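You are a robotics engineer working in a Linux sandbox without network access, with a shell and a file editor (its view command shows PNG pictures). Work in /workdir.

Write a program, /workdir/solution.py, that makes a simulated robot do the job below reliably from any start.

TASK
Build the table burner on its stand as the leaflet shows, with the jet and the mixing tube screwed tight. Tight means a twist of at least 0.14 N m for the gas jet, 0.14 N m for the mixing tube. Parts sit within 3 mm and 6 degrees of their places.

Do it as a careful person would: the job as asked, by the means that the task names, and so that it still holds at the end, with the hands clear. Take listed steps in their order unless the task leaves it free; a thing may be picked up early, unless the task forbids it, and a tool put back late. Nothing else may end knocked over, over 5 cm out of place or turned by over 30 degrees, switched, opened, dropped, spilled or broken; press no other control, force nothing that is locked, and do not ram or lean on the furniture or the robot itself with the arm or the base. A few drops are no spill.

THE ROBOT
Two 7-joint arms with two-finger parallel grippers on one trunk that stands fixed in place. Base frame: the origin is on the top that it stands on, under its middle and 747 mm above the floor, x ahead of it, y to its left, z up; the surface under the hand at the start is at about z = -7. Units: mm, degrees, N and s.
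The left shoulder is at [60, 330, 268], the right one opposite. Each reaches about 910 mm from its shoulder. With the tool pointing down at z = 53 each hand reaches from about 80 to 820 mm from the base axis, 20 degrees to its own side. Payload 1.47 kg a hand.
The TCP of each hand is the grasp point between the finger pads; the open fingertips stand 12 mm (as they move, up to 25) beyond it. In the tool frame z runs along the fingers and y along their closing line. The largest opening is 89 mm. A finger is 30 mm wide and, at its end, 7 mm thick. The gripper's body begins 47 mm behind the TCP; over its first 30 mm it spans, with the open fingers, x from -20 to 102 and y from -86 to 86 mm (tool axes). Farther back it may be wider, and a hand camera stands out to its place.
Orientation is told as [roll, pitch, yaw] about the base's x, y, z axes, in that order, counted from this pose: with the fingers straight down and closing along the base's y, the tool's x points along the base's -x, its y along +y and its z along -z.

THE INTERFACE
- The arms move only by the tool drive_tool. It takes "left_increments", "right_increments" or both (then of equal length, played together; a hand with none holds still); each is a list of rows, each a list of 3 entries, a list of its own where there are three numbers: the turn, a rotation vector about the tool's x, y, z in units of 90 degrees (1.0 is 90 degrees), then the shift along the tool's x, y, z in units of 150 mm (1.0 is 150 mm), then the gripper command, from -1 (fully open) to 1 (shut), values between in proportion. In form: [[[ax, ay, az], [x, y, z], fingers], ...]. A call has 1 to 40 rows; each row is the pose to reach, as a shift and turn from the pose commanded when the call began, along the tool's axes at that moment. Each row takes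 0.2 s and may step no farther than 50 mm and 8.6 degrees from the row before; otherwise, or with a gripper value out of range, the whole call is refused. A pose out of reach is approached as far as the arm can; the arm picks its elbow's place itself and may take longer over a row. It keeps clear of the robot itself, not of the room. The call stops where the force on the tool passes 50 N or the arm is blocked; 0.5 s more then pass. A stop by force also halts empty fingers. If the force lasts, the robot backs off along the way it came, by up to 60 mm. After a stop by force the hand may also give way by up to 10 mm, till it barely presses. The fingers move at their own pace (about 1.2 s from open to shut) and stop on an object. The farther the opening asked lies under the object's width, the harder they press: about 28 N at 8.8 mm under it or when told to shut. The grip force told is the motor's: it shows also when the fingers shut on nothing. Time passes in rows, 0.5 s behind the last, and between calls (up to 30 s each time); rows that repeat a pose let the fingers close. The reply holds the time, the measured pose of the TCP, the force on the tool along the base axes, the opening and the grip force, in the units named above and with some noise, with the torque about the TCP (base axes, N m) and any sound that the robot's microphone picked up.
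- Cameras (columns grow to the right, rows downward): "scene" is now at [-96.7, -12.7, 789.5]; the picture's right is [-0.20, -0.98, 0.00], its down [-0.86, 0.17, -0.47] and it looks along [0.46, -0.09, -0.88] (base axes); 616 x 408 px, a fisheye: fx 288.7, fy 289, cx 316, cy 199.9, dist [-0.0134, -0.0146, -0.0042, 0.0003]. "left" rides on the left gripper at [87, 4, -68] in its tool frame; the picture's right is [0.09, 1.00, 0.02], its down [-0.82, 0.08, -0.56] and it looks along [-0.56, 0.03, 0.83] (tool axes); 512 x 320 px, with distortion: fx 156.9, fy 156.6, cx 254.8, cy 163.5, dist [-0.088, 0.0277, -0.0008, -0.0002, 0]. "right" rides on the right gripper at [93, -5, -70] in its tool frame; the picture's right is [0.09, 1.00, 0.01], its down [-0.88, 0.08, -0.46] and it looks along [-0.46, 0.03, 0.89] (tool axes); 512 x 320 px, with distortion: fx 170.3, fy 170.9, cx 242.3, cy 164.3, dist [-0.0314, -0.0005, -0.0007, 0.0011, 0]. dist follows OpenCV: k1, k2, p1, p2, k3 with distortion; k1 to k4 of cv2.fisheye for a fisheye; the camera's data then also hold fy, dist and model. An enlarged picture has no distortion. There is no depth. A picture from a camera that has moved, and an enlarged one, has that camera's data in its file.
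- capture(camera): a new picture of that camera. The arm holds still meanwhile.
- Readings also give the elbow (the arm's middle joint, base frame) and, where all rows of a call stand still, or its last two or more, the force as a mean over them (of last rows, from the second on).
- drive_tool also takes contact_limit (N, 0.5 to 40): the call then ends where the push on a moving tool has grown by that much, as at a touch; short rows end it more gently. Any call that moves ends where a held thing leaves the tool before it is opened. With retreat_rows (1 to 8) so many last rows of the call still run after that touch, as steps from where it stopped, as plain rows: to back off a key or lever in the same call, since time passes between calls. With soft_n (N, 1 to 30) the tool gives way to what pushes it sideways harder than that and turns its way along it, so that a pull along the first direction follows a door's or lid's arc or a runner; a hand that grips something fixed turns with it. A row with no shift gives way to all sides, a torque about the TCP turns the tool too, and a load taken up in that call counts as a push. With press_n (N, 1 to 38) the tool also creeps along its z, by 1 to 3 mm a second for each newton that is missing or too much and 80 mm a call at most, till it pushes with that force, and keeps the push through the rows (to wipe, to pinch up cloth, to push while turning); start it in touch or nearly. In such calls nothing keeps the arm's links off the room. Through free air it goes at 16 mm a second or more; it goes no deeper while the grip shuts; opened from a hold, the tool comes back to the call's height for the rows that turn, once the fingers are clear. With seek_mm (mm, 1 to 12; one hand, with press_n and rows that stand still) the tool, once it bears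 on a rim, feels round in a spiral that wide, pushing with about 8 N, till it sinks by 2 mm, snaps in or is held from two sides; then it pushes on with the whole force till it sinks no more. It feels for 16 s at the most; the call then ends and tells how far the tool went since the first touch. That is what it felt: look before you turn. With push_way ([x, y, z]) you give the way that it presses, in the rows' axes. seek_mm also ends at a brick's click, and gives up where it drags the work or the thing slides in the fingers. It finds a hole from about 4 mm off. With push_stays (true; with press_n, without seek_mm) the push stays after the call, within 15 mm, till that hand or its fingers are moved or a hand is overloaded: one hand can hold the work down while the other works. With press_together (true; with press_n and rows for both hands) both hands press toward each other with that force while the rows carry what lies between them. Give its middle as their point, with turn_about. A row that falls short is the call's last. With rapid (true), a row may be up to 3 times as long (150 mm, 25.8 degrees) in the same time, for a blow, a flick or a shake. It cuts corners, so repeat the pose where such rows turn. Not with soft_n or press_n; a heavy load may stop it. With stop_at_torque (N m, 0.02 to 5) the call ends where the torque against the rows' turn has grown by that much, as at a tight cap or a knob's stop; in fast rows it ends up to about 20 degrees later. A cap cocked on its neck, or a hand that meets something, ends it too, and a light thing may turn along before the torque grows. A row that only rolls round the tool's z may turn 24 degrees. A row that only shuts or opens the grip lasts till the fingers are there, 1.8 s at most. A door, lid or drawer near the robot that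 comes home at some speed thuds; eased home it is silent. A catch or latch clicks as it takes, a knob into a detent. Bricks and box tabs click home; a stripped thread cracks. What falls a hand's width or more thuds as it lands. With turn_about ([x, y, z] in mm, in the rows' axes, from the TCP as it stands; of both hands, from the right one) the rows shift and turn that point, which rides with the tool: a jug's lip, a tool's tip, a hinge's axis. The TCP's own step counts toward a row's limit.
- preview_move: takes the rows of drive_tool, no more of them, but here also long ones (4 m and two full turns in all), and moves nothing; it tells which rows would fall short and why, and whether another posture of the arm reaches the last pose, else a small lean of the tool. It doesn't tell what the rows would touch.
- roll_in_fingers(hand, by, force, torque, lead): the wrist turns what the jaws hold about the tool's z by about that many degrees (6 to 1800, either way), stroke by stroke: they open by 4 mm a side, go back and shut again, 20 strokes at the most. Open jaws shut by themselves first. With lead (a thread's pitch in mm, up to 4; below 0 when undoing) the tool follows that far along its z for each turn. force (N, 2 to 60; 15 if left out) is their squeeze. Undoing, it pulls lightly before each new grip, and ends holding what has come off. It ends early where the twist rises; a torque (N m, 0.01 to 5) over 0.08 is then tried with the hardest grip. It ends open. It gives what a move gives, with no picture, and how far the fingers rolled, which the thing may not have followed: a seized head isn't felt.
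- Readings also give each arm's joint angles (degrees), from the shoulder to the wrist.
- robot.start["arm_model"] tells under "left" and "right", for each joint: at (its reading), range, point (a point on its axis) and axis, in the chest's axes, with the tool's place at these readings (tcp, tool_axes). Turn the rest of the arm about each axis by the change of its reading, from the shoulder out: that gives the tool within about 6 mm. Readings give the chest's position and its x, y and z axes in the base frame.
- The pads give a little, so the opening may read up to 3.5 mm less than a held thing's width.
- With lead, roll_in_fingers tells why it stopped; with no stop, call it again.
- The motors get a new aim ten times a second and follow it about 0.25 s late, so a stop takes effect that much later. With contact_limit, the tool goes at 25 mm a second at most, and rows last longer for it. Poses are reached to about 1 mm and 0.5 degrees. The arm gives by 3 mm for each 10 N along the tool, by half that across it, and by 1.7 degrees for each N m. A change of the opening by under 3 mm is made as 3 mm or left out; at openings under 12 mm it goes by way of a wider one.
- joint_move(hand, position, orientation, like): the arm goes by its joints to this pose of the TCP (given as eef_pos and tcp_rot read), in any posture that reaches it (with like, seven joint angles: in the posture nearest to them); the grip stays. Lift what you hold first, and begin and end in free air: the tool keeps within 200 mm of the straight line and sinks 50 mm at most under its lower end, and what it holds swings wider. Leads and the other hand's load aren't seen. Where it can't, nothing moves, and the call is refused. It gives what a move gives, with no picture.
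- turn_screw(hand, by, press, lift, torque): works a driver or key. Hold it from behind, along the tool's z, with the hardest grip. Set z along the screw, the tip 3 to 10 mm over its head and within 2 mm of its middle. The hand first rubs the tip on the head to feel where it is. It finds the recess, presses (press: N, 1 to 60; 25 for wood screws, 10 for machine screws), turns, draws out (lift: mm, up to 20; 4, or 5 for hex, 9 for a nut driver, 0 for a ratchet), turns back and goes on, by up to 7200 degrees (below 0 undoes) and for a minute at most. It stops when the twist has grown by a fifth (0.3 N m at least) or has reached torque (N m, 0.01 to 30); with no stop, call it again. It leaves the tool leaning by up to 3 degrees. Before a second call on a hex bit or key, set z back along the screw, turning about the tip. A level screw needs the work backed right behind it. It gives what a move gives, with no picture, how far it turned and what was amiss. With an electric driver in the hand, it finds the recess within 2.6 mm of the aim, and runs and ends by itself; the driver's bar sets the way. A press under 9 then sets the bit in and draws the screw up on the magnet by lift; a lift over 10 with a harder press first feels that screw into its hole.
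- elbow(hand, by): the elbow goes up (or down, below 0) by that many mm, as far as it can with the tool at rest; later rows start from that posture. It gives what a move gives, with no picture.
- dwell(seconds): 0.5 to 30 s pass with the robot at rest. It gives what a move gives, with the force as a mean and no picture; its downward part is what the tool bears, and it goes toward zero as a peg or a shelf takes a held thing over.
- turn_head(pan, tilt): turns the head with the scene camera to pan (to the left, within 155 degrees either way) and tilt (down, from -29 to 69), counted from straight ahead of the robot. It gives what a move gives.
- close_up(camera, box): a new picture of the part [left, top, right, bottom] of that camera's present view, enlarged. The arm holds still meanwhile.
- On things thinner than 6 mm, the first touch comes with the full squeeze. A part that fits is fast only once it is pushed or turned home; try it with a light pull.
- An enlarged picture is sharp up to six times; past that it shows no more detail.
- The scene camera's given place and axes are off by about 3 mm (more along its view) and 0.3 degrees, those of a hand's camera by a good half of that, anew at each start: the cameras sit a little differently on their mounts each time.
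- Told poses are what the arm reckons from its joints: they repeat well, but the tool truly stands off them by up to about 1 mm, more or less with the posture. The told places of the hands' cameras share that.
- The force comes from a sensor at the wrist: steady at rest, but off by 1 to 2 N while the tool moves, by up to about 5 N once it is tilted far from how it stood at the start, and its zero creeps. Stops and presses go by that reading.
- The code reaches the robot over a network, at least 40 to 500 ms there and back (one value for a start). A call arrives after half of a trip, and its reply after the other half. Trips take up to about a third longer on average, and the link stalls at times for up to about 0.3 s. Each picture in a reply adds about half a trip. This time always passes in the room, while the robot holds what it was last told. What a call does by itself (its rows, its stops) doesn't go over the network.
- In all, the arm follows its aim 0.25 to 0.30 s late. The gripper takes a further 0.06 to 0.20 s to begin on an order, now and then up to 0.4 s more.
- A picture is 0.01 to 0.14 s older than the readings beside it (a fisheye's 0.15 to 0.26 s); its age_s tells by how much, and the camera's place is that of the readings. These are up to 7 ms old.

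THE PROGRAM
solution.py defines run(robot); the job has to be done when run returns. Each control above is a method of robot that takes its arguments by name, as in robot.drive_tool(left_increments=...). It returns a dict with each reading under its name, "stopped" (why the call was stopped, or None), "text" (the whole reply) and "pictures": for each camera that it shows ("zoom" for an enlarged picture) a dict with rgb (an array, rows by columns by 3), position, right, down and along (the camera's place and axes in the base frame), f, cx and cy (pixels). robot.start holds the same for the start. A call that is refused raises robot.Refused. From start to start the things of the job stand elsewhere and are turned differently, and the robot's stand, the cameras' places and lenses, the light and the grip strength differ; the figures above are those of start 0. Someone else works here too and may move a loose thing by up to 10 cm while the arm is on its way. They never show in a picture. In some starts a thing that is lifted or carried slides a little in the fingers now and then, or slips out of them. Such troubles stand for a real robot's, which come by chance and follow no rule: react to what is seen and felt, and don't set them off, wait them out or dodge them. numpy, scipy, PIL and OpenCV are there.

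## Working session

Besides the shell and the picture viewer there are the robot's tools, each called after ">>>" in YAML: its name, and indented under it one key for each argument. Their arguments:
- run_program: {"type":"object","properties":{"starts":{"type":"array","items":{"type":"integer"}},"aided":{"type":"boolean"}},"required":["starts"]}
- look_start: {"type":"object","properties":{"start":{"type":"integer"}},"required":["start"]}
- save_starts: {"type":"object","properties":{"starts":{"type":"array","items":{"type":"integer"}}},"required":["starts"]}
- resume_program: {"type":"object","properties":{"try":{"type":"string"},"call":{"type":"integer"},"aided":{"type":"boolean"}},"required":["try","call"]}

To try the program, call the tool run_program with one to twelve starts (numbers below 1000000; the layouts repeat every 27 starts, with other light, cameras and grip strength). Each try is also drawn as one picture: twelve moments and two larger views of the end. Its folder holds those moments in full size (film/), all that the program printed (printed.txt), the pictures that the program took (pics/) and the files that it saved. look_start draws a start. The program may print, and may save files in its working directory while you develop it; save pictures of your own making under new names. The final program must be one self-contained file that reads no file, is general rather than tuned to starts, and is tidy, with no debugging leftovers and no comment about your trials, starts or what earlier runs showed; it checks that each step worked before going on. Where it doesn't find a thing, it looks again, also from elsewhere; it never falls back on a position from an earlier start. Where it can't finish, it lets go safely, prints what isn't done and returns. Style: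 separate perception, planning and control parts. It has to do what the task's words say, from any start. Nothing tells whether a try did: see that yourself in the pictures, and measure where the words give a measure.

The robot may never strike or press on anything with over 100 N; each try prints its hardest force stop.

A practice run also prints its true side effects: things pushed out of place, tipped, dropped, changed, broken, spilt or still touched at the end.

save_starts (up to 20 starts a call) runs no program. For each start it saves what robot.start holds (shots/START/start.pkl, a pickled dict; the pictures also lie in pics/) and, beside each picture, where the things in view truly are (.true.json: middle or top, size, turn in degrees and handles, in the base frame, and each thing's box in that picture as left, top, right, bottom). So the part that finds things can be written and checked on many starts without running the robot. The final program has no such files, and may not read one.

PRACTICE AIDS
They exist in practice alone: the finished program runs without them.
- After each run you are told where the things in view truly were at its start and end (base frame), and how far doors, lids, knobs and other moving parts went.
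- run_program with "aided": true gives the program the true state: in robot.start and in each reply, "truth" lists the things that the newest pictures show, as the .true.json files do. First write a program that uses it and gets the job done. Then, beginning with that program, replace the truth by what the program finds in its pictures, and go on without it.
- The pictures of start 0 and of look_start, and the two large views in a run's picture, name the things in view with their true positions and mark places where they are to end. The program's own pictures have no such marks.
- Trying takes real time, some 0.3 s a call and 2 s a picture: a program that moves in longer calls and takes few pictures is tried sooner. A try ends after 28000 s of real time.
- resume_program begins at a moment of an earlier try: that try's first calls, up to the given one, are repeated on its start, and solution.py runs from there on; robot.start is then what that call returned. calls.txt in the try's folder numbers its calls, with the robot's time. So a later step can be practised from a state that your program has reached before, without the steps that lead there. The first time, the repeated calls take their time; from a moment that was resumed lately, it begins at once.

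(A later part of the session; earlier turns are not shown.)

```bash
cd /workdir/dev && wc -l src/*.py && cat build.sh && cat src/60_job.py
```

```text
  105 src/10_head.py
   58 src/20_catalog.py
  351 src/30_perception.py
  212 src/35_survey.py
  502 src/40_planning.py
  202 src/50_control.py
  413 src/60_job.py
 1843 total
#!/bin/bash
cd /workdir/dev; cat src/[0-9]*.py > sol.py
if [ "$1" = dev ]; then cat sol.py debug.py > ../solution.py; elif [ "$1" = final ]; then cp sol.py ../solution.py; fi
python3 -c "import sol"
# ----------------------------------------------------------------------------------------------
# The job: where to look, and what to do in which order.
# ----------------------------------------------------------------------------------------------

class Lookout:
    """Aims the cameras and keeps the bench up to date."""
    SEARCH_ORDER = (GALLERY, TUBE, RING, SHUTTER, MANTLE, HEAD, JET, PEG, CHIMNEY)
    HEAD_POSES = ((0, 62), (0, 55), (8, 68), (-8, 58))
    CALIBRATION_LOOKS = ((0, 0, 260), (90, -22, 180), (160, 22, 170), (200, -18, 190), (270, 10, 165))
    SWEEP_SPOTS = ((300, 0), (330, 260), (330, -260), (330, 500), (330, -500), (170, 150), (170, -150),
                   (150, 520), (150, -520), (500, 330), (500, -330))
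    FAIR, GOOD, SURE = 0.4, 0.52, 0.6       # scores of a hand camera's sightings

    def __init__(self, robot, bench, motion):
        self.robot, self.bench, self.motion = robot, bench, motion
        self.scene_camera, self.scene_frame, self.first_view = Camera(robot, "scene"), None, None
        self.head_poses = itertools.cycle(self.HEAD_POSES)
        self.has_bearings = False

    def _overview(self):
        self.motion.park()
        return stitch([self.scene_camera.enlarge(self.scene_frame, np.array([330.0, y, 0]), 275)
                       for y in (360, 0, -360)])

    def get_bearings(self):
        """Finds the leaflet and the stand, and measures the parts' scale and the cameras' errors on the stand."""
        bench, (pan, tilt) = self.bench, next(self.head_poses)
        self.robot.turn_head(pan=pan, tilt=tilt)
        self.scene_frame = camera_frame(self.robot.capture(camera="scene")["pictures"]["scene"])
        picture = self._overview()
        self.first_view = View(picture)
        survey = Survey(self.first_view, bench)
        bench.leaflet = survey.leaflet()
        if not bench.leaflet:
            raise Setback("the leaflet is not to be seen")
        sightings = {}
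        for bench.scale in np.arange(0.92, 1.1, 0.025):
            sightings[bench.scale] = best_of(survey.sightings(STAND, (0,)))
        bench.scale = max(sightings, key=lambda scale: sightings[scale].score)
        bench.poses = {STAND: sightings[bench.scale].pose}
        self.survey(picture)

        seen = self.scene_frame.to_local(bench.middle(STAND))
        middle = self._calibrate_hands()
        stand = bench.solid(STAND).centred(middle, UP)
        bench.table, bench.poses = stand.origin[2], {STAND: stand}
        turn, _ = Rotation.align_vectors(self.scene_frame.to_local(middle), seen)
        self.scene_camera.correction = Frame(np.zeros(3), turn.as_matrix())
        self.survey(picture)
        self.has_bearings = True

    def _calibrate_hands(self):
        bench, looks = self.bench, []
        solid, middle = bench.solid(STAND), bench.middle(STAND)
        for number, arm in enumerate(self.motion.arms.values()):
            for yaw, lean, distance in self.CALIBRATION_LOOKS:
                yaws = [(yaw + more) * (1 - 2 * number) for more in (0, -20, 20)]
                with contextlib.suppress(NoWay):
                    self._aim([arm], middle, yaws, [lean], distance)
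                    view = arm.look(middle, solid.radius + 12)
                    sighting = locate(view, solid, bench.poses[STAND], (18, 15, 0), (20, 20, 0.3))
                    if sighting.score > self.FAIR:
                        sight = view.camera.to_local(solid.middle(sighting.pose)) / bench.scale
                        looks.append((number, view.camera, sight))
            if sum(look[0] == number for look in looks) < 3:
                raise Setback(f"the {arm.side} hand's camera has too few views of the stand")
        middle, scale, corrections, miss = calibrate(looks)
        if miss > 1.5:
            raise Setback("the views of the stand do not agree")
        bench.scale = scale
        for arm, correction in zip(self.motion.arms.values(), corrections):
            arm.camera.correction = correction
        return middle

    def _aim(self, arms, point, yaws, leans, distance):
        """Brings the camera of one of the arms to bear on a point; returns that arm."""
        moves = [move for arm in arms for move in self.motion.planner.viewpoints(
            arm.side, [tool_for_look(arm.mount, point, yaw, lean, distance) for yaw in yaws for lean in leans])]
        return self.motion.enter(sorted(moves, key=lambda move: move.cost), "get a view")[0]

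    def _aim_free_hand(self, point, distance):
        arms = [arm for arm in self.motion.arms.values() if not arm.grip]
        return self._aim(arms, point, range(0, 360, 30), (0,), distance)

    def survey(self, picture=None):
        """Finds everything on the table with the scene camera."""
        bench = self.bench
        survey = Survey(View(picture or self._overview(), self.scene_camera.correction), bench)
        bench.leaflet = survey.leaflet() or bench.leaflet
        bench.boards = max(survey.boards(), bench.boards, key=len)
        stand = survey.find(STAND)
        if stand.score < survey.LEAST:
            raise Setback("the stand is not to be seen")
        bench.move_stand(stand.pose.origin)
        known = [STAND, *filter(bench.is_placed, BUILD_ORDER), *bench.built]
        for part in known:
            survey.account_for(part, bench.poses[part])
        known += [arm.grip.part for arm in self.motion.arms.values() if arm.grip]
        for part in sorted(self.SEARCH_ORDER, key=lambda part: part not in bench.poses):
            if part not in known:
                sighting = survey.find(part)
                if sighting.score > survey.LEAST:
                    bench.poses[part] = sighting.pose
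                    survey.account_for(part, sighting.pose)

    def _suspects(self, part):
        """Poses that the part may have: as the scene camera suggests, then as the hands' cameras do."""
        bench = self.bench
        if part in bench.poses:
            yield bench.poses.pop(part)
        view = View(self._overview(), self.scene_camera.correction)
        changes = Survey(view, bench)
        changes.skip_unchanged(self.first_view)
        yield from changes.suspects(part, 3)
        yield from Survey(view, bench).suspects(part, 4)
        for x, y in self.SWEEP_SPOTS:
            spot = np.array([x, y, bench.table])
            with contextlib.suppress(NoWay):
                yield from Survey(self._aim_free_hand(spot, 400).look(spot, 150), bench).suspects(part, 2)

    def search(self, part):
        """Finds a part that may lie anywhere and at any tilt, and makes sure of it from nearby."""
        bench, tried, sightings = self.bench, [], []
        for pose in self._suspects(part):
            middle = bench.solid(part).middle(pose)
            if not bench.is_possible(part, pose) or any(np.linalg.norm(middle - other) < 15 for other in tried):
                continue
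            tried.append(middle)
            with contextlib.suppress(NoWay):
                score = self.inspect(self._aim_free_hand(middle, 240), part, pose, 24, range(0, 181, 15))
                if score:
                    sightings.append(Sighting(bench.poses[part], score))
                if score > self.SURE:
                    break
        if not sightings:
            raise Setback(f"the {part.name} is nowhere to be seen")
        bench.poses[part] = best_of(sightings).pose

    def _screens(self, arm, part):
        """The things that may hide some of a part from the hand's camera."""
        bench = self.bench
        screens = [(bench.solid(other), bench.poses[other]) for other in bench.built if other is not part]
        if arm.grip and arm.grip.part is not part:
            screens.append((bench.solid(arm.grip.part), arm.tool @ arm.grip.in_hand))
        return screens

    def inspect(self, arm, part, guess, reach, tilts=()):
        """Measures a loose part near a guess, whichever way up it lies; returns the score, 0 if it is not there."""
        bench = self.bench
        solid = bench.solid(part)
        view = arm.look(solid.middle(guess), solid.extent + reach)
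        sighting = locate(view, solid, guess, (reach, 10, 0 if is_standing(guess) else 12), (10, 10, 4),
                          self._screens(arm, part))
        other = locate_any_way_up(view, solid, {0, *part.tilts, *tilts}, guess, reach)
        if 0.85 * other.score > sighting.score:
            sighting = other
        if sighting.score < self.GOOD or not bench.is_possible(part, sighting.pose):
            return 0.0
        pose = orient_by_holes(view, solid, sighting.pose) if part.holes else sighting.pose
        if abs(pose.axis[2]) > math.cos(math.radians(2)):
            pose = solid.centred(solid.middle(pose), UP * np.sign(pose.axis[2]))
        bench.poses[part] = pose.facing(guess.axes[:, 0])
        return sighting.score

    def inspect_grip(self, arm):
        """Measures how the held part lies in the jaws."""
        part = arm.grip.part
        solid, guess = self.bench.solid(part), arm.tool @ arm.grip.in_hand
        view = arm.look(solid.middle(guess), solid.extent + 6)
        sighting = best_of(locate(view, solid, guess.shifted(-sag * UP), (8, 5, 12), (3, 3, 3))
                           for sag in range(0, round(solid.length / 3), 10))
        if not arm.holds() or sighting.score < self.FAIR:
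            raise Setback(f"the {part.name} is not in the jaws as it was")
        pose = orient_by_holes(view, solid, sighting.pose) if part.holes else sighting.pose
        arm.grip = replace(arm.grip, in_hand=arm.tool.inverse() @ pose)

    def inspect_seat(self, arm, part):
        """Measures a part at its seat on the burner; tells whether it is there."""
        bench = self.bench
        solid, guess = bench.solid(part), Frame(bench.seat(part))
        view = arm.look(solid.middle(guess), solid.extent + 6)
        sighting = locate(view, solid, guess, (6, 5, 0), (3, 3, 2), self._screens(arm, part))
        if sighting.score < self.FAIR or not bench.is_possible(part, sighting.pose):
            return False
        bench.poses[part] = orient_by_holes(view, solid, sighting.pose) if part.holes else sighting.pose
        return True

    def inspect_mouth(self, arm):
        """Measures where the held part has to enter its host."""
        bench, part = self.bench, arm.grip.part
        solid, guess = bench.solid(part.host), Frame(bench.seat(part.host))
        view = arm.look(solid.middle(guess), solid.extent + 6)
        sighting = locate(view, solid, guess, (6, 0, 0), (3, 0.3, 0.5), self._screens(arm, part.host))
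        if sighting.score < self.FAIR or abs(sighting.pose.origin[2] - guess.origin[2]) > 3:
            raise Setback(f"the {part.host.name} is not in its place")
        return np.r_[sighting.pose.at(solid.length)[:2], bench.mouth(part)[2]]

    def review_burner(self):
        """Looks at the burner with a free hand, to learn where it stands and how far it is built."""
        bench = self.bench
        solid, guess = bench.solid(STAND), bench.poses[STAND]
        arm = self._aim_free_hand(np.r_[guess.origin[:2], bench.burner_top() - 30], 240)
        stand = locate(arm.look(bench.middle(STAND), solid.radius + 12), solid, guess, (12, 0, 0), (10, 0.1, 0.1),
                       self._screens(arm, STAND))
        if stand.score < self.FAIR:
            raise Setback("the stand is not where it was")
        bench.move_stand(stand.pose.origin)
        for part in reversed(BUILD_ORDER[:len(bench.built) + 1]):
            if self.inspect_seat(arm, part) and bench.is_placed(part):
                return
            if part in bench.built:
                bench.built.remove(part)
                del bench.poses[part]


class Job:
    """Builds the parts in, one after the other, and starts a step anew after a setback."""
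    SQUEEZE = 7.0           # how far under a part's width the jaws are asked to go
    TORQUE = 0.2            # N m
    PATIENCE = 8            # setbacks allowed for each step

    def __init__(self, robot):
        self.bench = Bench()
        self.motion = Motion(robot, self.bench)
        self.planner = self.motion.planner
        self.lookout = Lookout(robot, self.bench, self.motion)

    def reach_for(self, part):
        """Brings the open jaws round a loose part; returns the arm and the grip that it will have."""
        bench, solid = self.bench, self.bench.solid(part)
        for _ in range(4):
            arm, move = self.motion.enter(self.planner.grasps(part), f"get at the {part.name}")
            planned = bench.poses[part]
            if not self.lookout.inspect(arm, part, planned, 14):
                raise Setback(f"the {part.name} is not where it was seen")
            if planned.distance_to(bench.poses[part]) < 2.5 and planned.angle_to(bench.poses[part]) < 3:
                break
        else:
            raise Setback(f"the {part.name} does not keep still")
        goal, planned = bench.poses[part] @ planned.inverse() @ move.goal, bench.poses[part]
        arm.asked_opening = move.grip.width + JAW_PLAY
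        arm.glide(goal.shifted(-goal.axis * (move.entry.distance_to(move.goal) - 40)), 7)
        if not self.lookout.inspect(arm, part, planned, 6) or planned.distance_to(bench.poses[part]) > 4:
            raise Setback(f"the {part.name} has moved")
        goal = goal.shifted(bench.middle(part) - solid.middle(planned))
        arm.feel(goal, 4, 4)
        if arm.tool.distance_to(goal) > 3:
            raise Setback(f"something is in the way to the {part.name}")
        return arm, replace(move.grip, in_hand=arm.tool.inverse() @ goal @ move.grip.in_hand)

    def take(self, part):
        arm, grip = self.reach_for(part)
        arm.grip = grip
        arm.set_opening(grip.width - self.SQUEEZE)
        if not (arm.holds() and -3.5 < arm.opening - grip.width < 2):
            self.motion.release(arm)
            raise Setback(f"the jaws missed the {part.name}")
        del self.bench.poses[part]
        self.motion.withdraw(arm)
        return arm

    def put_down(self, arm):
        part, solid = arm.grip.part, self.bench.solid(arm.grip.part)
        _, move = self.motion.enter(self.planner.set_downs(arm.side, arm.grip), f"put the {part.name} down")
        planned = move.goal @ arm.grip.in_hand
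        with contextlib.suppress(Setback):
            self.lookout.inspect_grip(arm)
        goal = self._carrying(arm, planned.origin, planned.axis)
        arm.feel(goal.shifted(5 * UP), 4, 4)
        arm.feel(goal.shifted(-6 * UP), 3, 0.8)
        self.bench.poses[part] = solid.centred(solid.middle(arm.tool @ arm.grip.in_hand), planned.axis)
        self.motion.release(arm)

    @staticmethod
    def _carrying(arm, foot, axis):
        """The tool frame, nearest to the present one, that gives the held part this foot and axis."""
        now = arm.tool @ arm.grip.in_hand
        if angle_between(now.axis, axis) > 20:
            raise Setback(f"the {arm.grip.part.name} lies askew in the jaws")
        return Frame.along(foot, axis, now.axes[:, 0]) @ arm.grip.in_hand.inverse()

    def fit_in(self, arm):
        """Lowers the held part onto its seat, or onto the start of its thread, and lets go."""
        bench, part = self.bench, arm.grip.part
        purpose = f"bring the {part.name} over the stand"
        self.motion.enter(self.planner.fittings(arm.side, arm.grip), purpose)
        if part.holes and part.host.holes:
            self.lookout.inspect_grip(arm)
            self.motion.enter(self.planner.fittings(arm.side, arm.grip, bench.poses[part.host].axes[:, 0]), purpose)
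        self._line_up(arm, 12)
        if not any(self._lower(arm) for _ in range(3)):
            raise Setback(f"the {part.name} does not go in")
        bench.poses[part] = arm.tool @ arm.grip.in_hand
        self.motion.release(arm)
        if not (self.lookout.inspect_seat(arm, part) and bench.is_placed(part)):
            raise Setback(f"the {part.name} does not sit right")

    def _line_up(self, arm, gap):
        self.lookout.inspect_grip(arm)
        goal = self._carrying(arm, self.lookout.inspect_mouth(arm) + gap * UP, UP)
        arm.glide(goal, 8)
        return goal

    def _lower(self, arm):
        """Feels the held part down. Tells whether it got as deep as it should, and lifts it again if not."""
        part = arm.grip.part
        above = self._line_up(arm, 4)
        depth = self.bench.mouth(part)[2] - self.bench.seat(part)[2]
        home = above.shifted(-(depth + 4) * UP)
        for force in (3, 5):
            arm.feel(home.shifted(-4 * UP), force, 1)
            if not arm.holds():
                raise Setback(f"the {part.name} has left the jaws")
            if arm.tool.origin[2] - home.origin[2] < (depth - 2 if part.threaded else 2.5):
                return True
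        arm.glide(above.shifted(8 * UP), 8)
        return False

    def tighten(self, part):
        """Screws a part that stands on its thread until the twist rises, and sees that it is then home."""
        arm, move = self.motion.enter(self.planner.screw_holds(part), f"get at the {part.name}")
        arm.asked_opening = move.grip.width + JAW_PLAY
        arm.glide(move.entry.shifted(-40 * UP), 7)
        if not (self.lookout.inspect_seat(arm, part) and self.bench.is_placed(part)):
            raise Setback(f"the {part.name} is not on its thread")
        arm.feel(move.goal, 4, 4)
        if arm.tool.distance_to(move.goal) > 3:
            raise Setback(f"something is in the way to the {part.name}")
        tight = any(arm.screw(angle, self.TORQUE) for angle in (720, 540, 360))
        self.motion.withdraw(arm)
        seated = self.lookout.inspect_seat(arm, part) and self.bench.is_seated(part)
        if not (tight and seated):
            raise Setback(f"the {part.name} is not {'home' if tight else 'tight'}")

    def build_in(self, part, in_doubt):
        bench = self.bench
        self.lookout.survey()
        if part.threaded:
            for other in self.planner.in_the_sweep(part):
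                self.put_down(self.take(other))
        if not bench.is_placed(part):
            if in_doubt or part not in bench.poses:
                self.lookout.search(part)
            for _ in range(5):
                arm = self.take(part)
                if arm.grip.for_fitting:
                    break
                self.put_down(arm)
            else:
                raise Setback(f"the {part.name} will not stand")
            self.fit_in(arm)
        if part.threaded:
            self.tighten(part)
        bench.built.append(part)

    def come_clear(self):
        """Takes both hands out of the work, with whatever they still hold."""
        for arm in self.motion.arms.values():
            arm.settle(1)
            with contextlib.suppress(Setback):
                if arm.grip and not arm.holds():
                    self.motion.release(arm)
                elif arm.tool.origin[2] < self.bench.table + 280:
                    self.motion.withdraw(arm)

    def recover(self):
        """Learns how things stand after a setback, and frees the hands."""
        self.come_clear()
        if self.lookout.has_bearings:
            self.lookout.survey()
            for arm in self.motion.arms.values():
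                if arm.grip:
                    self.put_down(arm)
            self.lookout.review_burner()

    def finish(self):
        """Leaves both hands empty and clear, and tells how far the job got."""
        for arm in self.motion.arms.values():
            if arm.grip:
                with contextlib.suppress(Setback):
                    self.put_down(arm)
            if arm.grip:
                with contextlib.suppress(Setback):
                    arm.feel(arm.tool.shifted((self.bench.table - arm.tool.origin[2]) * UP), 4, 4)
                    self.motion.release(arm)
        for arm in self.motion.arms.values():
            with contextlib.suppress(Setback):
                self.motion.park(arm)
        left = [part.name for part in BUILD_ORDER if part not in self.bench.built]
        print(f"Not done: {', '.join(left)}." if left else "The burner is built.")

    def run(self):
        setbacks, shaken = collections.Counter(), False
        while len(self.bench.built) < len(BUILD_ORDER):
            try:
                if shaken:
                    self.recover()
                if not self.lookout.has_bearings:
                    self.lookout.get_bearings()
                self.build_in(BUILD_ORDER[len(self.bench.built)], shaken)
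                shaken = False
            except Setback as setback:
                print(f"Setback: {setback}.")
                shaken = True
                setbacks[len(self.bench.built)] += 1
                if setbacks[len(self.bench.built)] > self.PATIENCE:
                    self.come_clear()
                    break
        self.finish()


def run(robot):
    Job(robot).run()
```

```bash
cd /workdir/dev && cat src/10_head.py src/20_catalog.py src/50_control.py debug.py
```

```text
"""Builds the table burner on its stand.

The file has five parts: the catalog of what is known about the parts, perception (pictures to
poses), planning (poses to collision-free arm postures), control (postures to robot calls) and
the job, which ties them together. Lengths are in mm and angles in degrees.
"""
import collections
import contextlib
import functools
import itertools
import math
from dataclasses import dataclass, field, replace

import cv2
import numpy as np
from scipy.spatial.transform import Rotation

UP = np.array([0.0, 0.0, 1.0])
SIDES = ("left", "right")


class Setback(Exception):
    """A step did not work out; it may be tried again."""


class NoWay(Setback):
    """A move cannot be made, and nothing has moved."""


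def unit(vectors):
    vectors = np.asarray(vectors, float)
    return vectors / np.maximum(np.linalg.norm(vectors, axis=-1, keepdims=True), 1e-12)


def direction(azimuth, tilt=90.0):
    """The unit vector that leans from the vertical by tilt toward an azimuth."""
    azimuth, tilt = math.radians(azimuth), math.radians(tilt)
    return np.array([math.cos(azimuth) * math.sin(tilt), math.sin(azimuth) * math.sin(tilt), math.cos(tilt)])


def angle_between(first, second):
    return math.degrees(math.acos(np.clip(unit(first) @ unit(second), -1, 1)))


def turn_about(axis, angle):
    return Rotation.from_rotvec(unit(axis) * angle, degrees=True).as_matrix()


def grid_around(centre, reach, step):
    """Points of a level square grid."""
    ticks = step * np.arange(-round(reach / step), round(reach / step) + 1)
    x, y = np.meshgrid(ticks, ticks)
    return centre + np.c_[x.ravel(), y.ravel(), np.zeros(x.size)]


@dataclass(frozen=True, eq=False)
class Frame:
    """A rigid pose. A part's frame has its origin in the middle of the foot and z along the axis."""
    origin: np.ndarray
    axes: np.ndarray = field(default_factory=lambda: np.eye(3))

    @classmethod
    def along(cls, origin, axis, toward=(0.6, 0.5, 0.4)):
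        """The frame with z along axis, and x as near to toward as that allows."""
        axis = unit(axis)
        across = unit(np.cross(axis, toward))
        return cls(np.asarray(origin, float), np.c_[np.cross(across, axis), across, axis])

    @property
    def axis(self):
        return self.axes[:, 2]

    def __matmul__(self, other):
        return Frame(self.to_world(other.origin), self.axes @ other.axes)

    def inverse(self):
        return Frame(-self.origin @ self.axes, self.axes.T)

    def to_world(self, points):
        return self.origin + points @ self.axes.T

    def to_local(self, points):
        return (points - self.origin) @ self.axes

    def at(self, height):
        return self.origin + height * self.axis

    def shifted(self, shift):
        return Frame(self.origin + shift, self.axes)

    def distance_to(self, other):
        return float(np.linalg.norm(other.origin - self.origin))

    def turn_to(self, other):
        """The rotation vector, in this frame's axes, that leads to the other frame."""
        return Rotation.from_matrix(self.axes.T @ other.axes).as_rotvec(degrees=True)

    def angle_to(self, other):
        return float(np.linalg.norm(self.turn_to(other)))

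    def facing(self, toward):
        """This frame, rolled about its z so that x points as nearly as it can that way."""
        return Frame.along(self.origin, self.axis, toward)


# ----------------------------------------------------------------------------------------------
# Catalog: the parts at their nominal size. The true size is measured and applied as a scale.
# ----------------------------------------------------------------------------------------------

@dataclass(frozen=True, eq=False)
class Part:
    name: str
    tint: tuple             # log red/green, blue/green and brightness, against the table
    outline: tuple          # closed (radius, height) section of the solid of revolution
    tilts: tuple = ()       # tilts, other than upright, at which it can lie on the table or a board's edge
    bands: tuple = ()       # (radius, from height, to height) of the walls to hold; the first is for fitting
    holes: tuple = ()       # wall radius, height and radius of its four air holes
    host: "Part" = None     # the part whose top it has to meet first
    seat: float = 0.0       # height of its foot over the stand's foot, once it is home
    threaded: bool = False
    reversible: bool = False


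BRASS, STEEL, COPPER, GLASS = (0.26, -0.6, -0.35), (0.01, 0.0, 0.27), (0.42, -0.3, -0.35), (-0.08, 0.0, -0.1)
CLAY, WHITE, WOOD, IRON = (0.1, -0.1, 0.38), (0.03, -0.01, 0.3), (0.28, -0.3, -0.25), (0.01, 0.06, -0.23)

STAND = Part("burner stand", IRON,
             ((0, 0), (60.5, 0), (62, 2), (62, 11), (59, 14), (50, 15), (48, 17), (22, 19), (14, 24), (14, 26),
              (11, 28), (11, 40), (13, 41), (13, 44), (5, 44), (5, 51), (4, 52), (0, 52)))
JET = Part("gas jet", STEEL,
           ((5, 0), (12.2, 0), (12.9, 0.6), (12.9, 12), (12.2, 13), (6, 13), (6, 20), (4.8, 21), (0, 21), (0, 10),
            (5, 10)),
           tilts=(90, 135), bands=((13, 3.5, 12),), host=STAND, seat=44, threaded=True)
TUBE = Part("mixing tube", BRASS,
            ((6, 0), (14.2, 0), (15, 0.8), (15, 10.2), (14.2, 11), (11, 11), (11, 31), (8, 35), (8, 62.2),
             (7.2, 63), (6.3, 63)),
            tilts=(98, 80, 110), bands=((11, 14, 31), (8, 36, 62), (15, 1.5, 10)), holes=(11, 21, 3.5),
            host=JET, seat=57, threaded=True)
SHUTTER = Part("air shutter", COPPER,
               ((11.4, 0), (14.4, 0), (14.4, 15), (15, 15.5), (15, 19.4), (14.4, 20), (11.4, 20)),
               tilts=(90,), bands=((14.8, 10, 20), (14.5, 1, 14)), holes=(14.4, 9, 3), host=TUBE, seat=68)
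GALLERY = Part("pierced gallery", BRASS,
               ((8.4, 0), (11.5, 0), (11.5, 13), (27.8, 15.5), (27.8, 31.5), (29, 34), (27, 34), (25.4, 31),
                (25.4, 18), (11.5, 18), (11.5, 36), (10, 36), (9, 34.8)),
               tilts=(86, 45, 180), bands=((28.9, 17, 34), (11.5, 1, 12)), host=TUBE, seat=105)
HEAD = Part("clay burner head", CLAY,
            ((0, 0), (8.2, 0), (8.5, 0.7), (8.5, 9.6), (10.8, 9.6), (10.8, 24.7), (10, 26), (0, 26)),
            tilts=(90, 180), bands=((11, 12.5, 25), (8.5, 1, 10)), host=GALLERY, seat=131)
MANTLE = Part("tall mantle", WHITE,
              ((11.7, 0), (15, 0), (15, 13.4), (14.2, 14), (12.5, 14), (13.6, 20.2), (11.1, 35.5), (8.5, 46),
               (2.1, 51.7), (0, 52), (0, 47), (11.7, 13)),
              tilts=(100,), bands=((15, 2.5, 13),), host=HEAD, seat=148.5)
CHIMNEY = Part("glass chimney", GLASS, ((22.3, 0), (24.8, 0), (24.8, 110), (22.3, 110)),
               tilts=(90,), bands=((24.8, 70, 108),), host=GALLERY, seat=123, reversible=True)
PEG = Part("board peg", WOOD, ((0, 0), (7.5, 0), (7.5, 11), (0, 11)))
RING = Part("board ring", WOOD, ((10, 0), (17, 0), (17, 8), (10, 8)))

BUILD_ORDER = (JET, TUBE, SHUTTER, GALLERY, HEAD, MANTLE, CHIMNEY)
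BOARD_SIDE, BOARD_HEIGHT = 200.0, 10.0
LEAFLET_DEPTH, LEAFLET_HEIGHT = 0.458, 0.633        # as shares of its width
THREAD_PITCH = 1.5


# ----------------------------------------------------------------------------------------------
# Control: the calls to the robot, and what its replies tell.
# ----------------------------------------------------------------------------------------------

TOOL_AT_ZERO = np.diag([-1.0, 1.0, -1.0])


class Camera:
    """Takes enlarged pictures of places in the room."""

    def __init__(self, robot, name):
        self.robot, self.name, self.lens = robot, name, robot.start["pictures"][name]
        self.correction = Frame(np.zeros(3))

    def enlarge(self, frame, point, reach):
        """A picture of all within reach of the point, with the camera standing at frame."""
        facing = Frame.along(point, point - frame.origin, frame.axes[:, 0])
        local = frame.to_local(facing.to_world(reach * np.array([direction(angle) for angle in range(0, 360, 45)])))
        off_axis = np.minimum(np.arctan2(np.hypot(local[:, 0], local[:, 1]), local[:, 2]), 1.1)
        radius = off_axis if self.lens["model"] == "fisheye" else np.tan(off_axis)
        radius = radius * (1 + self.lens["dist"][0] * np.minimum(radius, 1) ** 2)
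        pixels = (self.lens["cx"], self.lens["cy"]) + self.lens["f"] * radius[:, None] * unit(local[:, :2])
        size = np.array(self.lens["rgb"].shape[1::-1])
        low = np.clip(pixels.min(0), 0, size - 24)
        box = [int(edge) for edge in (*low, *np.clip(pixels.max(0), low + 24, size))]
        return self.robot.close_up(camera=self.name, box=box)["pictures"]["zoom"]


class Arm:
    """One arm with its gripper and hand camera."""

    def __init__(self, robot, side):
        start = robot.start
        self.robot, self.side, self.camera = robot, side, Camera(robot, side)
        self.chain = Chain(start["arm_model"][side],
                           Frame(np.array(start["chest position"]), np.array(start["chest axes"]).T))
        self._read(start)
        self.asked_opening, self.grip = self.opening, None
        self.mount = self.tool.inverse() @ camera_frame(self.camera.lens)

    def _read(self, reply):
        """Takes in a reply's readings; returns why the call was stopped, if it was."""
        def reading(name):
            return np.array(reply[f"{self.side}_{name}"], float)

        turn = Rotation.from_euler("xyz", reading("tcp_rot"), degrees=True).as_matrix()
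        self.tool = Frame(reading("eef_pos"), turn @ TOOL_AT_ZERO)
        self.posture, self.force = reading("joint angles"), reading("ft_force")
        self.opening, self.squeeze = float(reading("grip_width")), float(reading("grasp_force"))
        return reply["stopped"]

    def _call(self, control, **arguments):
        try:
            return self._read(control(**arguments))
        except self.robot.Refused as refusal:
            raise NoWay(f"the robot refused a move: {refusal}") from refusal

    def _row(self, goal, share=1.0):
        fingers = float(np.clip(1 - 2 * self.asked_opening / FULL_OPENING, -1, 1))
        return [(self.tool.turn_to(goal) * share / 90).tolist(),
                (self.tool.to_local(goal.origin) * share / 150).tolist(), fingers]

    def _rows(self, goal, step):
        count = int(np.clip(math.ceil(max(self.tool.distance_to(goal) / step, self.tool.angle_to(goal) / 6)), 1, 38))
        return [self._row(goal, share) for share in np.arange(1, count + 1) / count]

    def _drive(self, rows, **options):
        return self._call(self.robot.drive_tool, **{f"{self.side}_increments": rows}, **options)

    def _drive_freely(self, rows):
        stopped = self._drive(rows + rows[-1:])
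        if stopped:
            raise Setback(f"the {self.side} hand was stopped: {stopped}")

    def _can_drive(self, rows):
        return "fall short" not in self.robot.preview_move(**{f"{self.side}_increments": rows})["text"]

    def holds(self):
        return self.squeeze > 3

    def settle(self, seconds=0.5):
        self._call(self.robot.dwell, seconds=seconds)

    def can_glide(self, goal):
        return self._can_drive(self._rows(goal, 30))

    def glide(self, goal, step=25.0):
        """Moves the tool in a straight line through free air."""
        for leeway in (1.5, 4):
            self._drive_freely(self._rows(goal, step))
            if self.tool.distance_to(goal) < leeway:
                return
        raise Setback(f"the {self.side} hand fell short")

    def feel(self, goal, force, step):
        """Moves the tool in a straight line, but stops at a push of that force; tells whether it stopped."""
        rows = self._rows(goal, step)
        return bool(self._drive(rows + rows[-1:], contact_limit=force))

    def swing(self, posture):
        """Goes to a posture by the joints."""
        goal = self.chain.tool(posture)
        orientation = Rotation.from_matrix(goal.axes @ TOOL_AT_ZERO).as_euler("xyz", degrees=True)
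        stopped = self._call(self.robot.joint_move, hand=self.side, position=goal.origin.tolist(),
                             orientation=orientation.tolist(), like=[float(angle) for angle in posture])
        if stopped or self.tool.distance_to(goal) > 10:
            raise Setback(f"the {self.side} arm was stopped: {stopped}")

    def carry(self, posture):
        """Goes to a posture like swing, but at a gentle pace wherever rows can follow the same way."""
        way = [self.chain.tool(between) for between in np.linspace(self.posture, posture, 300)]
        paces = np.cumsum([max(a.distance_to(b) / 14, a.angle_to(b) / 6) for a, b in zip(way, way[1:])])
        stops = [way[k + 1] for k in np.searchsorted(paces, np.arange(1, paces[-1]))] + way[-1:]
        for first in range(0, len(stops), 25):
            rows = [self._row(stop) for stop in stops[first:first + 25]]
            if not self._can_drive(rows):
                break
            self._drive_freely(rows)
        if abs(self.posture - posture).max() > 10 or self.tool.distance_to(way[-1]) > 5:
            self.swing(posture)

    def set_opening(self, opening):
        self.asked_opening = min(opening, FULL_OPENING)
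        self._drive(self._rows(self.tool, 1) * 3)

    def screw(self, angle, torque):
        """Turns what stands between the jaws on its thread; tells whether the twist rose to the torque."""
        stopped = self._call(self.robot.roll_in_fingers, hand=self.side, by=angle, torque=torque,
                             lead=math.copysign(THREAD_PITCH, angle))
        self.asked_opening = self.opening
        return "rose to the torque" in (stopped or "")

    def look(self, point, reach):
        return View(self.camera.enlarge(self.tool @ self.mount, point, reach), self.camera.correction)


class Motion:
    """Carries out the planner's moves, with one arm at work and the other out of the way."""

    def __init__(self, robot, bench):
        self.bench, self.arms = bench, {side: Arm(robot, side) for side in SIDES}
        self.planner = Planner(bench, {side: arm.chain for side, arm in self.arms.items()},
                               lambda side: self.arms[side].posture)

    def _load(self, arm):
        """The balls that cover the hand and what it holds, and the held part."""
        balls = hand_balls(arm.opening, fingertip_reach(arm.opening))
        if not arm.grip:
            return balls, None
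        return np.r_[balls, solid_balls(self.bench.solid(arm.grip.part), arm.grip.in_hand)], arm.grip.part

    def travel(self, arm, posture):
        for stop in self.planner.route(arm.side, posture, *self._load(arm)):
            (arm.carry if arm.grip else arm.swing)(stop)

    def park(self, *arms):
        """Swings the arms to the sides, where they hide nothing from the scene camera."""
        for arm in arms or self.arms.values():
            goal = np.r_[PARK_POSTURE, np.clip(arm.posture[6], -150, 150)]
            if abs(goal - arm.posture)[:6].max() < 10:
                continue
            if self.bench.leaflet:
                self.travel(arm, goal)
            else:
                arm.swing(goal)

    def enter(self, moves, purpose):
        """Goes to the entry of the first move that works out; returns the arm and that move."""
        tried = []
        for move in moves:
            if len(tried) == 8:
                break
            if any(side == move.side and abs(posture - move.posture).max() < 15 for side, posture in tried):
                continue
            tried.append((move.side, move.posture))
            arm = self.arms[move.side]
            self.park(*(other for other in self.arms.values() if other is not arm))
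            with contextlib.suppress(NoWay):
                self._go_to_entry(arm, move)
                if move.goal is move.entry or arm.can_glide(move.goal):
                    return arm, move
        raise NoWay(f"neither arm can {purpose}")

    def _go_to_entry(self, arm, move):
        distance, angle = arm.tool.distance_to(move.entry), arm.tool.angle_to(move.entry)
        if distance > 20 or angle > 20 or abs(arm.posture - move.posture).max() > 25:
            self.travel(arm, move.posture)
            arm.settle()
        elif distance > 3 or angle > 2:
            arm.glide(move.entry)

    def withdraw(self, arm):
        """Takes the hand straight out of the work: upward with a load, else back along its fingers."""
        balls, part = self._load(arm)
        arm.glide(self.planner.way_out(arm.tool, balls, UP if part else -arm.tool.axis, part), 12)

    def release(self, arm):
        arm.set_opening(arm.grip.width + JAW_PLAY)
        arm.grip = None
        self.withdraw(arm)




# ======== development logging (not part of the final program) ========
import pickle, time, traceback, builtins, sys
np.set_printoptions(precision=2, suppress=True, linewidth=200)
_LOG = []; _REC = []; _T = {}; _NOW = [0]
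def _log(*a):
    line = f"[{_NOW[0]:4.0f}] " + " ".join(str(x) for x in a); _LOG.append(line)
    with open('log.txt', 'a') as f: f.write(line + '\n')
def print(*a):
    _log('P', *a)
    if not str(a[0]).startswith('  '): builtins.print('[%.0f]' % _NOW[0], *a)
class _Spy:
    def __init__(s, r):
        s._r = r; s.start = r.start; s.Refused = r.Refused
        for t in r.start.get('truth', []): _T[t['name']] = t
    def __getattr__(s, name):
        f = getattr(s._r, name)
        def call(**k):
            try: r = f(**k)
            except s._r.Refused as e:
                _log('  REFUSED', name, e); raise
            _NOW[0] = r.get('time', _NOW[0])
            side = k.get('hand') or ('left' if 'left_increments' in k else 'right' if 'right_increments' in k else None)
            if name == 'preview_move':
                if 'short' in r['text']: _log('  PREVIEW', r['text'][:200])
            elif side:
                extra = r['text'].split('head pan')[1].split('\n', 1)[1:] if 'head pan' in r['text'] else r['text']
                opts = {a: b for a, b in k.items() if a not in ('hand', 'position', 'orientation', 'like') and 'incr' not in a}
                _log('  .', name[:5], side[0], opts or '', r[side + '_eef_pos'], r[side + '_tcp_rot'], 'F', r[side + '_ft_force'], 'w', r[side + '_grip_width'], r[side + '_grasp_force'],
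                     ('q %s dq %.0f' % (np.round(r[side + '_joint angles']).astype(int), abs(np.array(r[side + '_joint angles']) - k['like']).max())) if 'like' in k else '', *[e.replace('\n', ' | ').replace('the force on the tool changed by as much as was asked', 'TOUCH').replace('; the commanded pose is now the measured one', '')[:220] for e in extra])
            for t in r.get('truth', []):
                o = _T.setdefault(t['name'], t)
                if 'board' not in t['name'] and (np.linalg.norm(np.subtract(o['centre'], t['centre'])) > 0.5 or abs(o['tilt'] - t['tilt']) > 0.5): _log('  T', t['name'], t['centre'], 'tilt', t['tilt']); _T[t['name']] = t
            return r
        return call
def _wrap(owner, name, after):
    f = getattr(owner, name) if owner else globals()[name]
    def g(*a, **k):
        t = time.process_time(); r = f(*a, **k); after(r, time.process_time() - t, *a, **k); return r
    if owner: setattr(owner, name, g)
    else: globals()[name] = g
def _ax(a): return 'az %.0f tilt %.1f' % (math.degrees(math.atan2(a[1], a[0])), angle_between(a, UP))
def _init(r, t, self, part, scale): self.name = part.name; self.scale = scale
_wrap(Solid, '__init__', _init)
def _vinit(r, t, self, picture, correction=None): self.picture = picture
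_wrap(View, '__init__', _vinit)
def _loc(r, t, view, solid, guess, reach, slack, screens=()):
    who = sys._getframe(2).f_code.co_name
    _log(f' LOC{len(_REC)}', who, solid.name, 'score %.2f' % r.score, 'foot', r.pose.origin, 'd', solid.middle(r.pose) - solid.middle(guess), _ax(r.pose.axis), 'dang %.1f' % angle_between(guess.axis, r.pose.axis))
    _REC.append(dict(who=who, pic=dict(view.picture, rgb=np.uint8(view.rgb)), cam=(view.camera.origin, view.camera.axes), part=solid.name, scale=solid.scale, guess=(guess.origin, guess.axes), pose=(r.pose.origin, r.pose.axes), score=r.score, reach=reach, slack=slack,
                     screens=[(s.name, p.origin, p.axes) for s, p in screens], tools={s: (a.tool.origin, a.tool.axes, a.opening) for s, a in _JOB[0].motion.arms.items()}))
_wrap(None, 'locate', _loc)
_wrap(None, 'calibrate', lambda r, t, *a: _log(' CAL', r[0], 'scale %.4f' % r[1], *[c.origin for c in r[2]], 'miss %.2f' % r[3]))
_wrap(None, 'locate_any_way_up', lambda r, t, *a: _log(' ANY %.2f' % r.score, r.pose.origin, _ax(r.pose.axis)))
_wrap(None, 'find_holes', lambda r, t, *a: _log(' HOLES %.2f' % r.score, _ax(r.pose.axes[:, 0])))
def _find(r, t, self, part, *a, **k):
    if r.pose is not self.bench.poses.get(part) or r.score < .42: _log(' FIND', part.name, r.pose.origin, _ax(r.pose.axis), '%.2f %.1fs' % (r.score, t))
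_wrap(Survey, 'find', _find)
def _gr(r, t, self, part, *a, **k):
    m = r[0] if r else None
    _log(' GRASPS', part.name, len(r), '%.1fs' % t, m and f'{m.side} cost {m.cost:.1f} w {m.grip.width:.1f} slant {angle_between(m.grip.in_hand.axis, -UP):.0f} lean {angle_between(m.goal.axis, -UP):.0f} camup {m.goal.axes[2, 0]:.1f} fit {m.grip.for_fitting} {m.grip.in_hand.origin}')
_wrap(Planner, 'grasps', _gr)
_wrap(Lookout, 'inspect_grip', lambda r, t, self, arm: _log(' INHAND', arm.grip.in_hand.origin, arm.grip.in_hand.axis * 57.3))
_wrap(Arm, 'carry', lambda r, t, self, q: _log(' CARRIED', np.round(self.posture - q)))
_sw = Arm.swing
def _swing(self, q):
    if self.grip: _log(' SWING-LOADED', np.round(self.posture - q), 'dist %.0f' % self.tool.distance_to(self.chain.tool(q)))
    _sw(self, q)
Arm.swing = _swing
_DROPS = 0
if _DROPS:
    _df = Arm._drive_freely; _dropped = set(); _rng = np.random.default_rng()
    def _dropper(self, rows):
        if self.grip and sys._getframe(1).f_code.co_name == 'carry' and self.grip.part not in _dropped and len(rows) > 5:
            _dropped.add(self.grip.part)
            if _rng.random() < _DROPS:
                k = _rng.integers(1, min(len(rows) - 3, 12)); g = 1 - 2 * (self.grip.width + 8) / 89
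                self._drive(rows[:k] + [[a, b, g] for a, b, _ in rows[k:k + 4]]); self.asked_opening = self.grip.width + 8
                raise Setback(f'TEST DROP of the {self.grip.part.name} at {np.round(self.tool.origin)}')
        _df(self, rows)
    Arm._drive_freely = _dropper
_JOB = []
_wrap(Job, '__init__', lambda r, t, self, *a: _JOB.append(self))
_run = run
def run(robot):
    t = time.time()
    try: _run(_Spy(robot))
    except Exception: _log(traceback.format_exc()); builtins.print(traceback.format_exc()[-700:])
    builtins.print('real %.0f s, cpu %.0f s, sim %.0f s' % (time.time() - t, time.process_time(), _NOW[0]))
    pickle.dump(_REC, open('rec.pkl', 'wb'))
```

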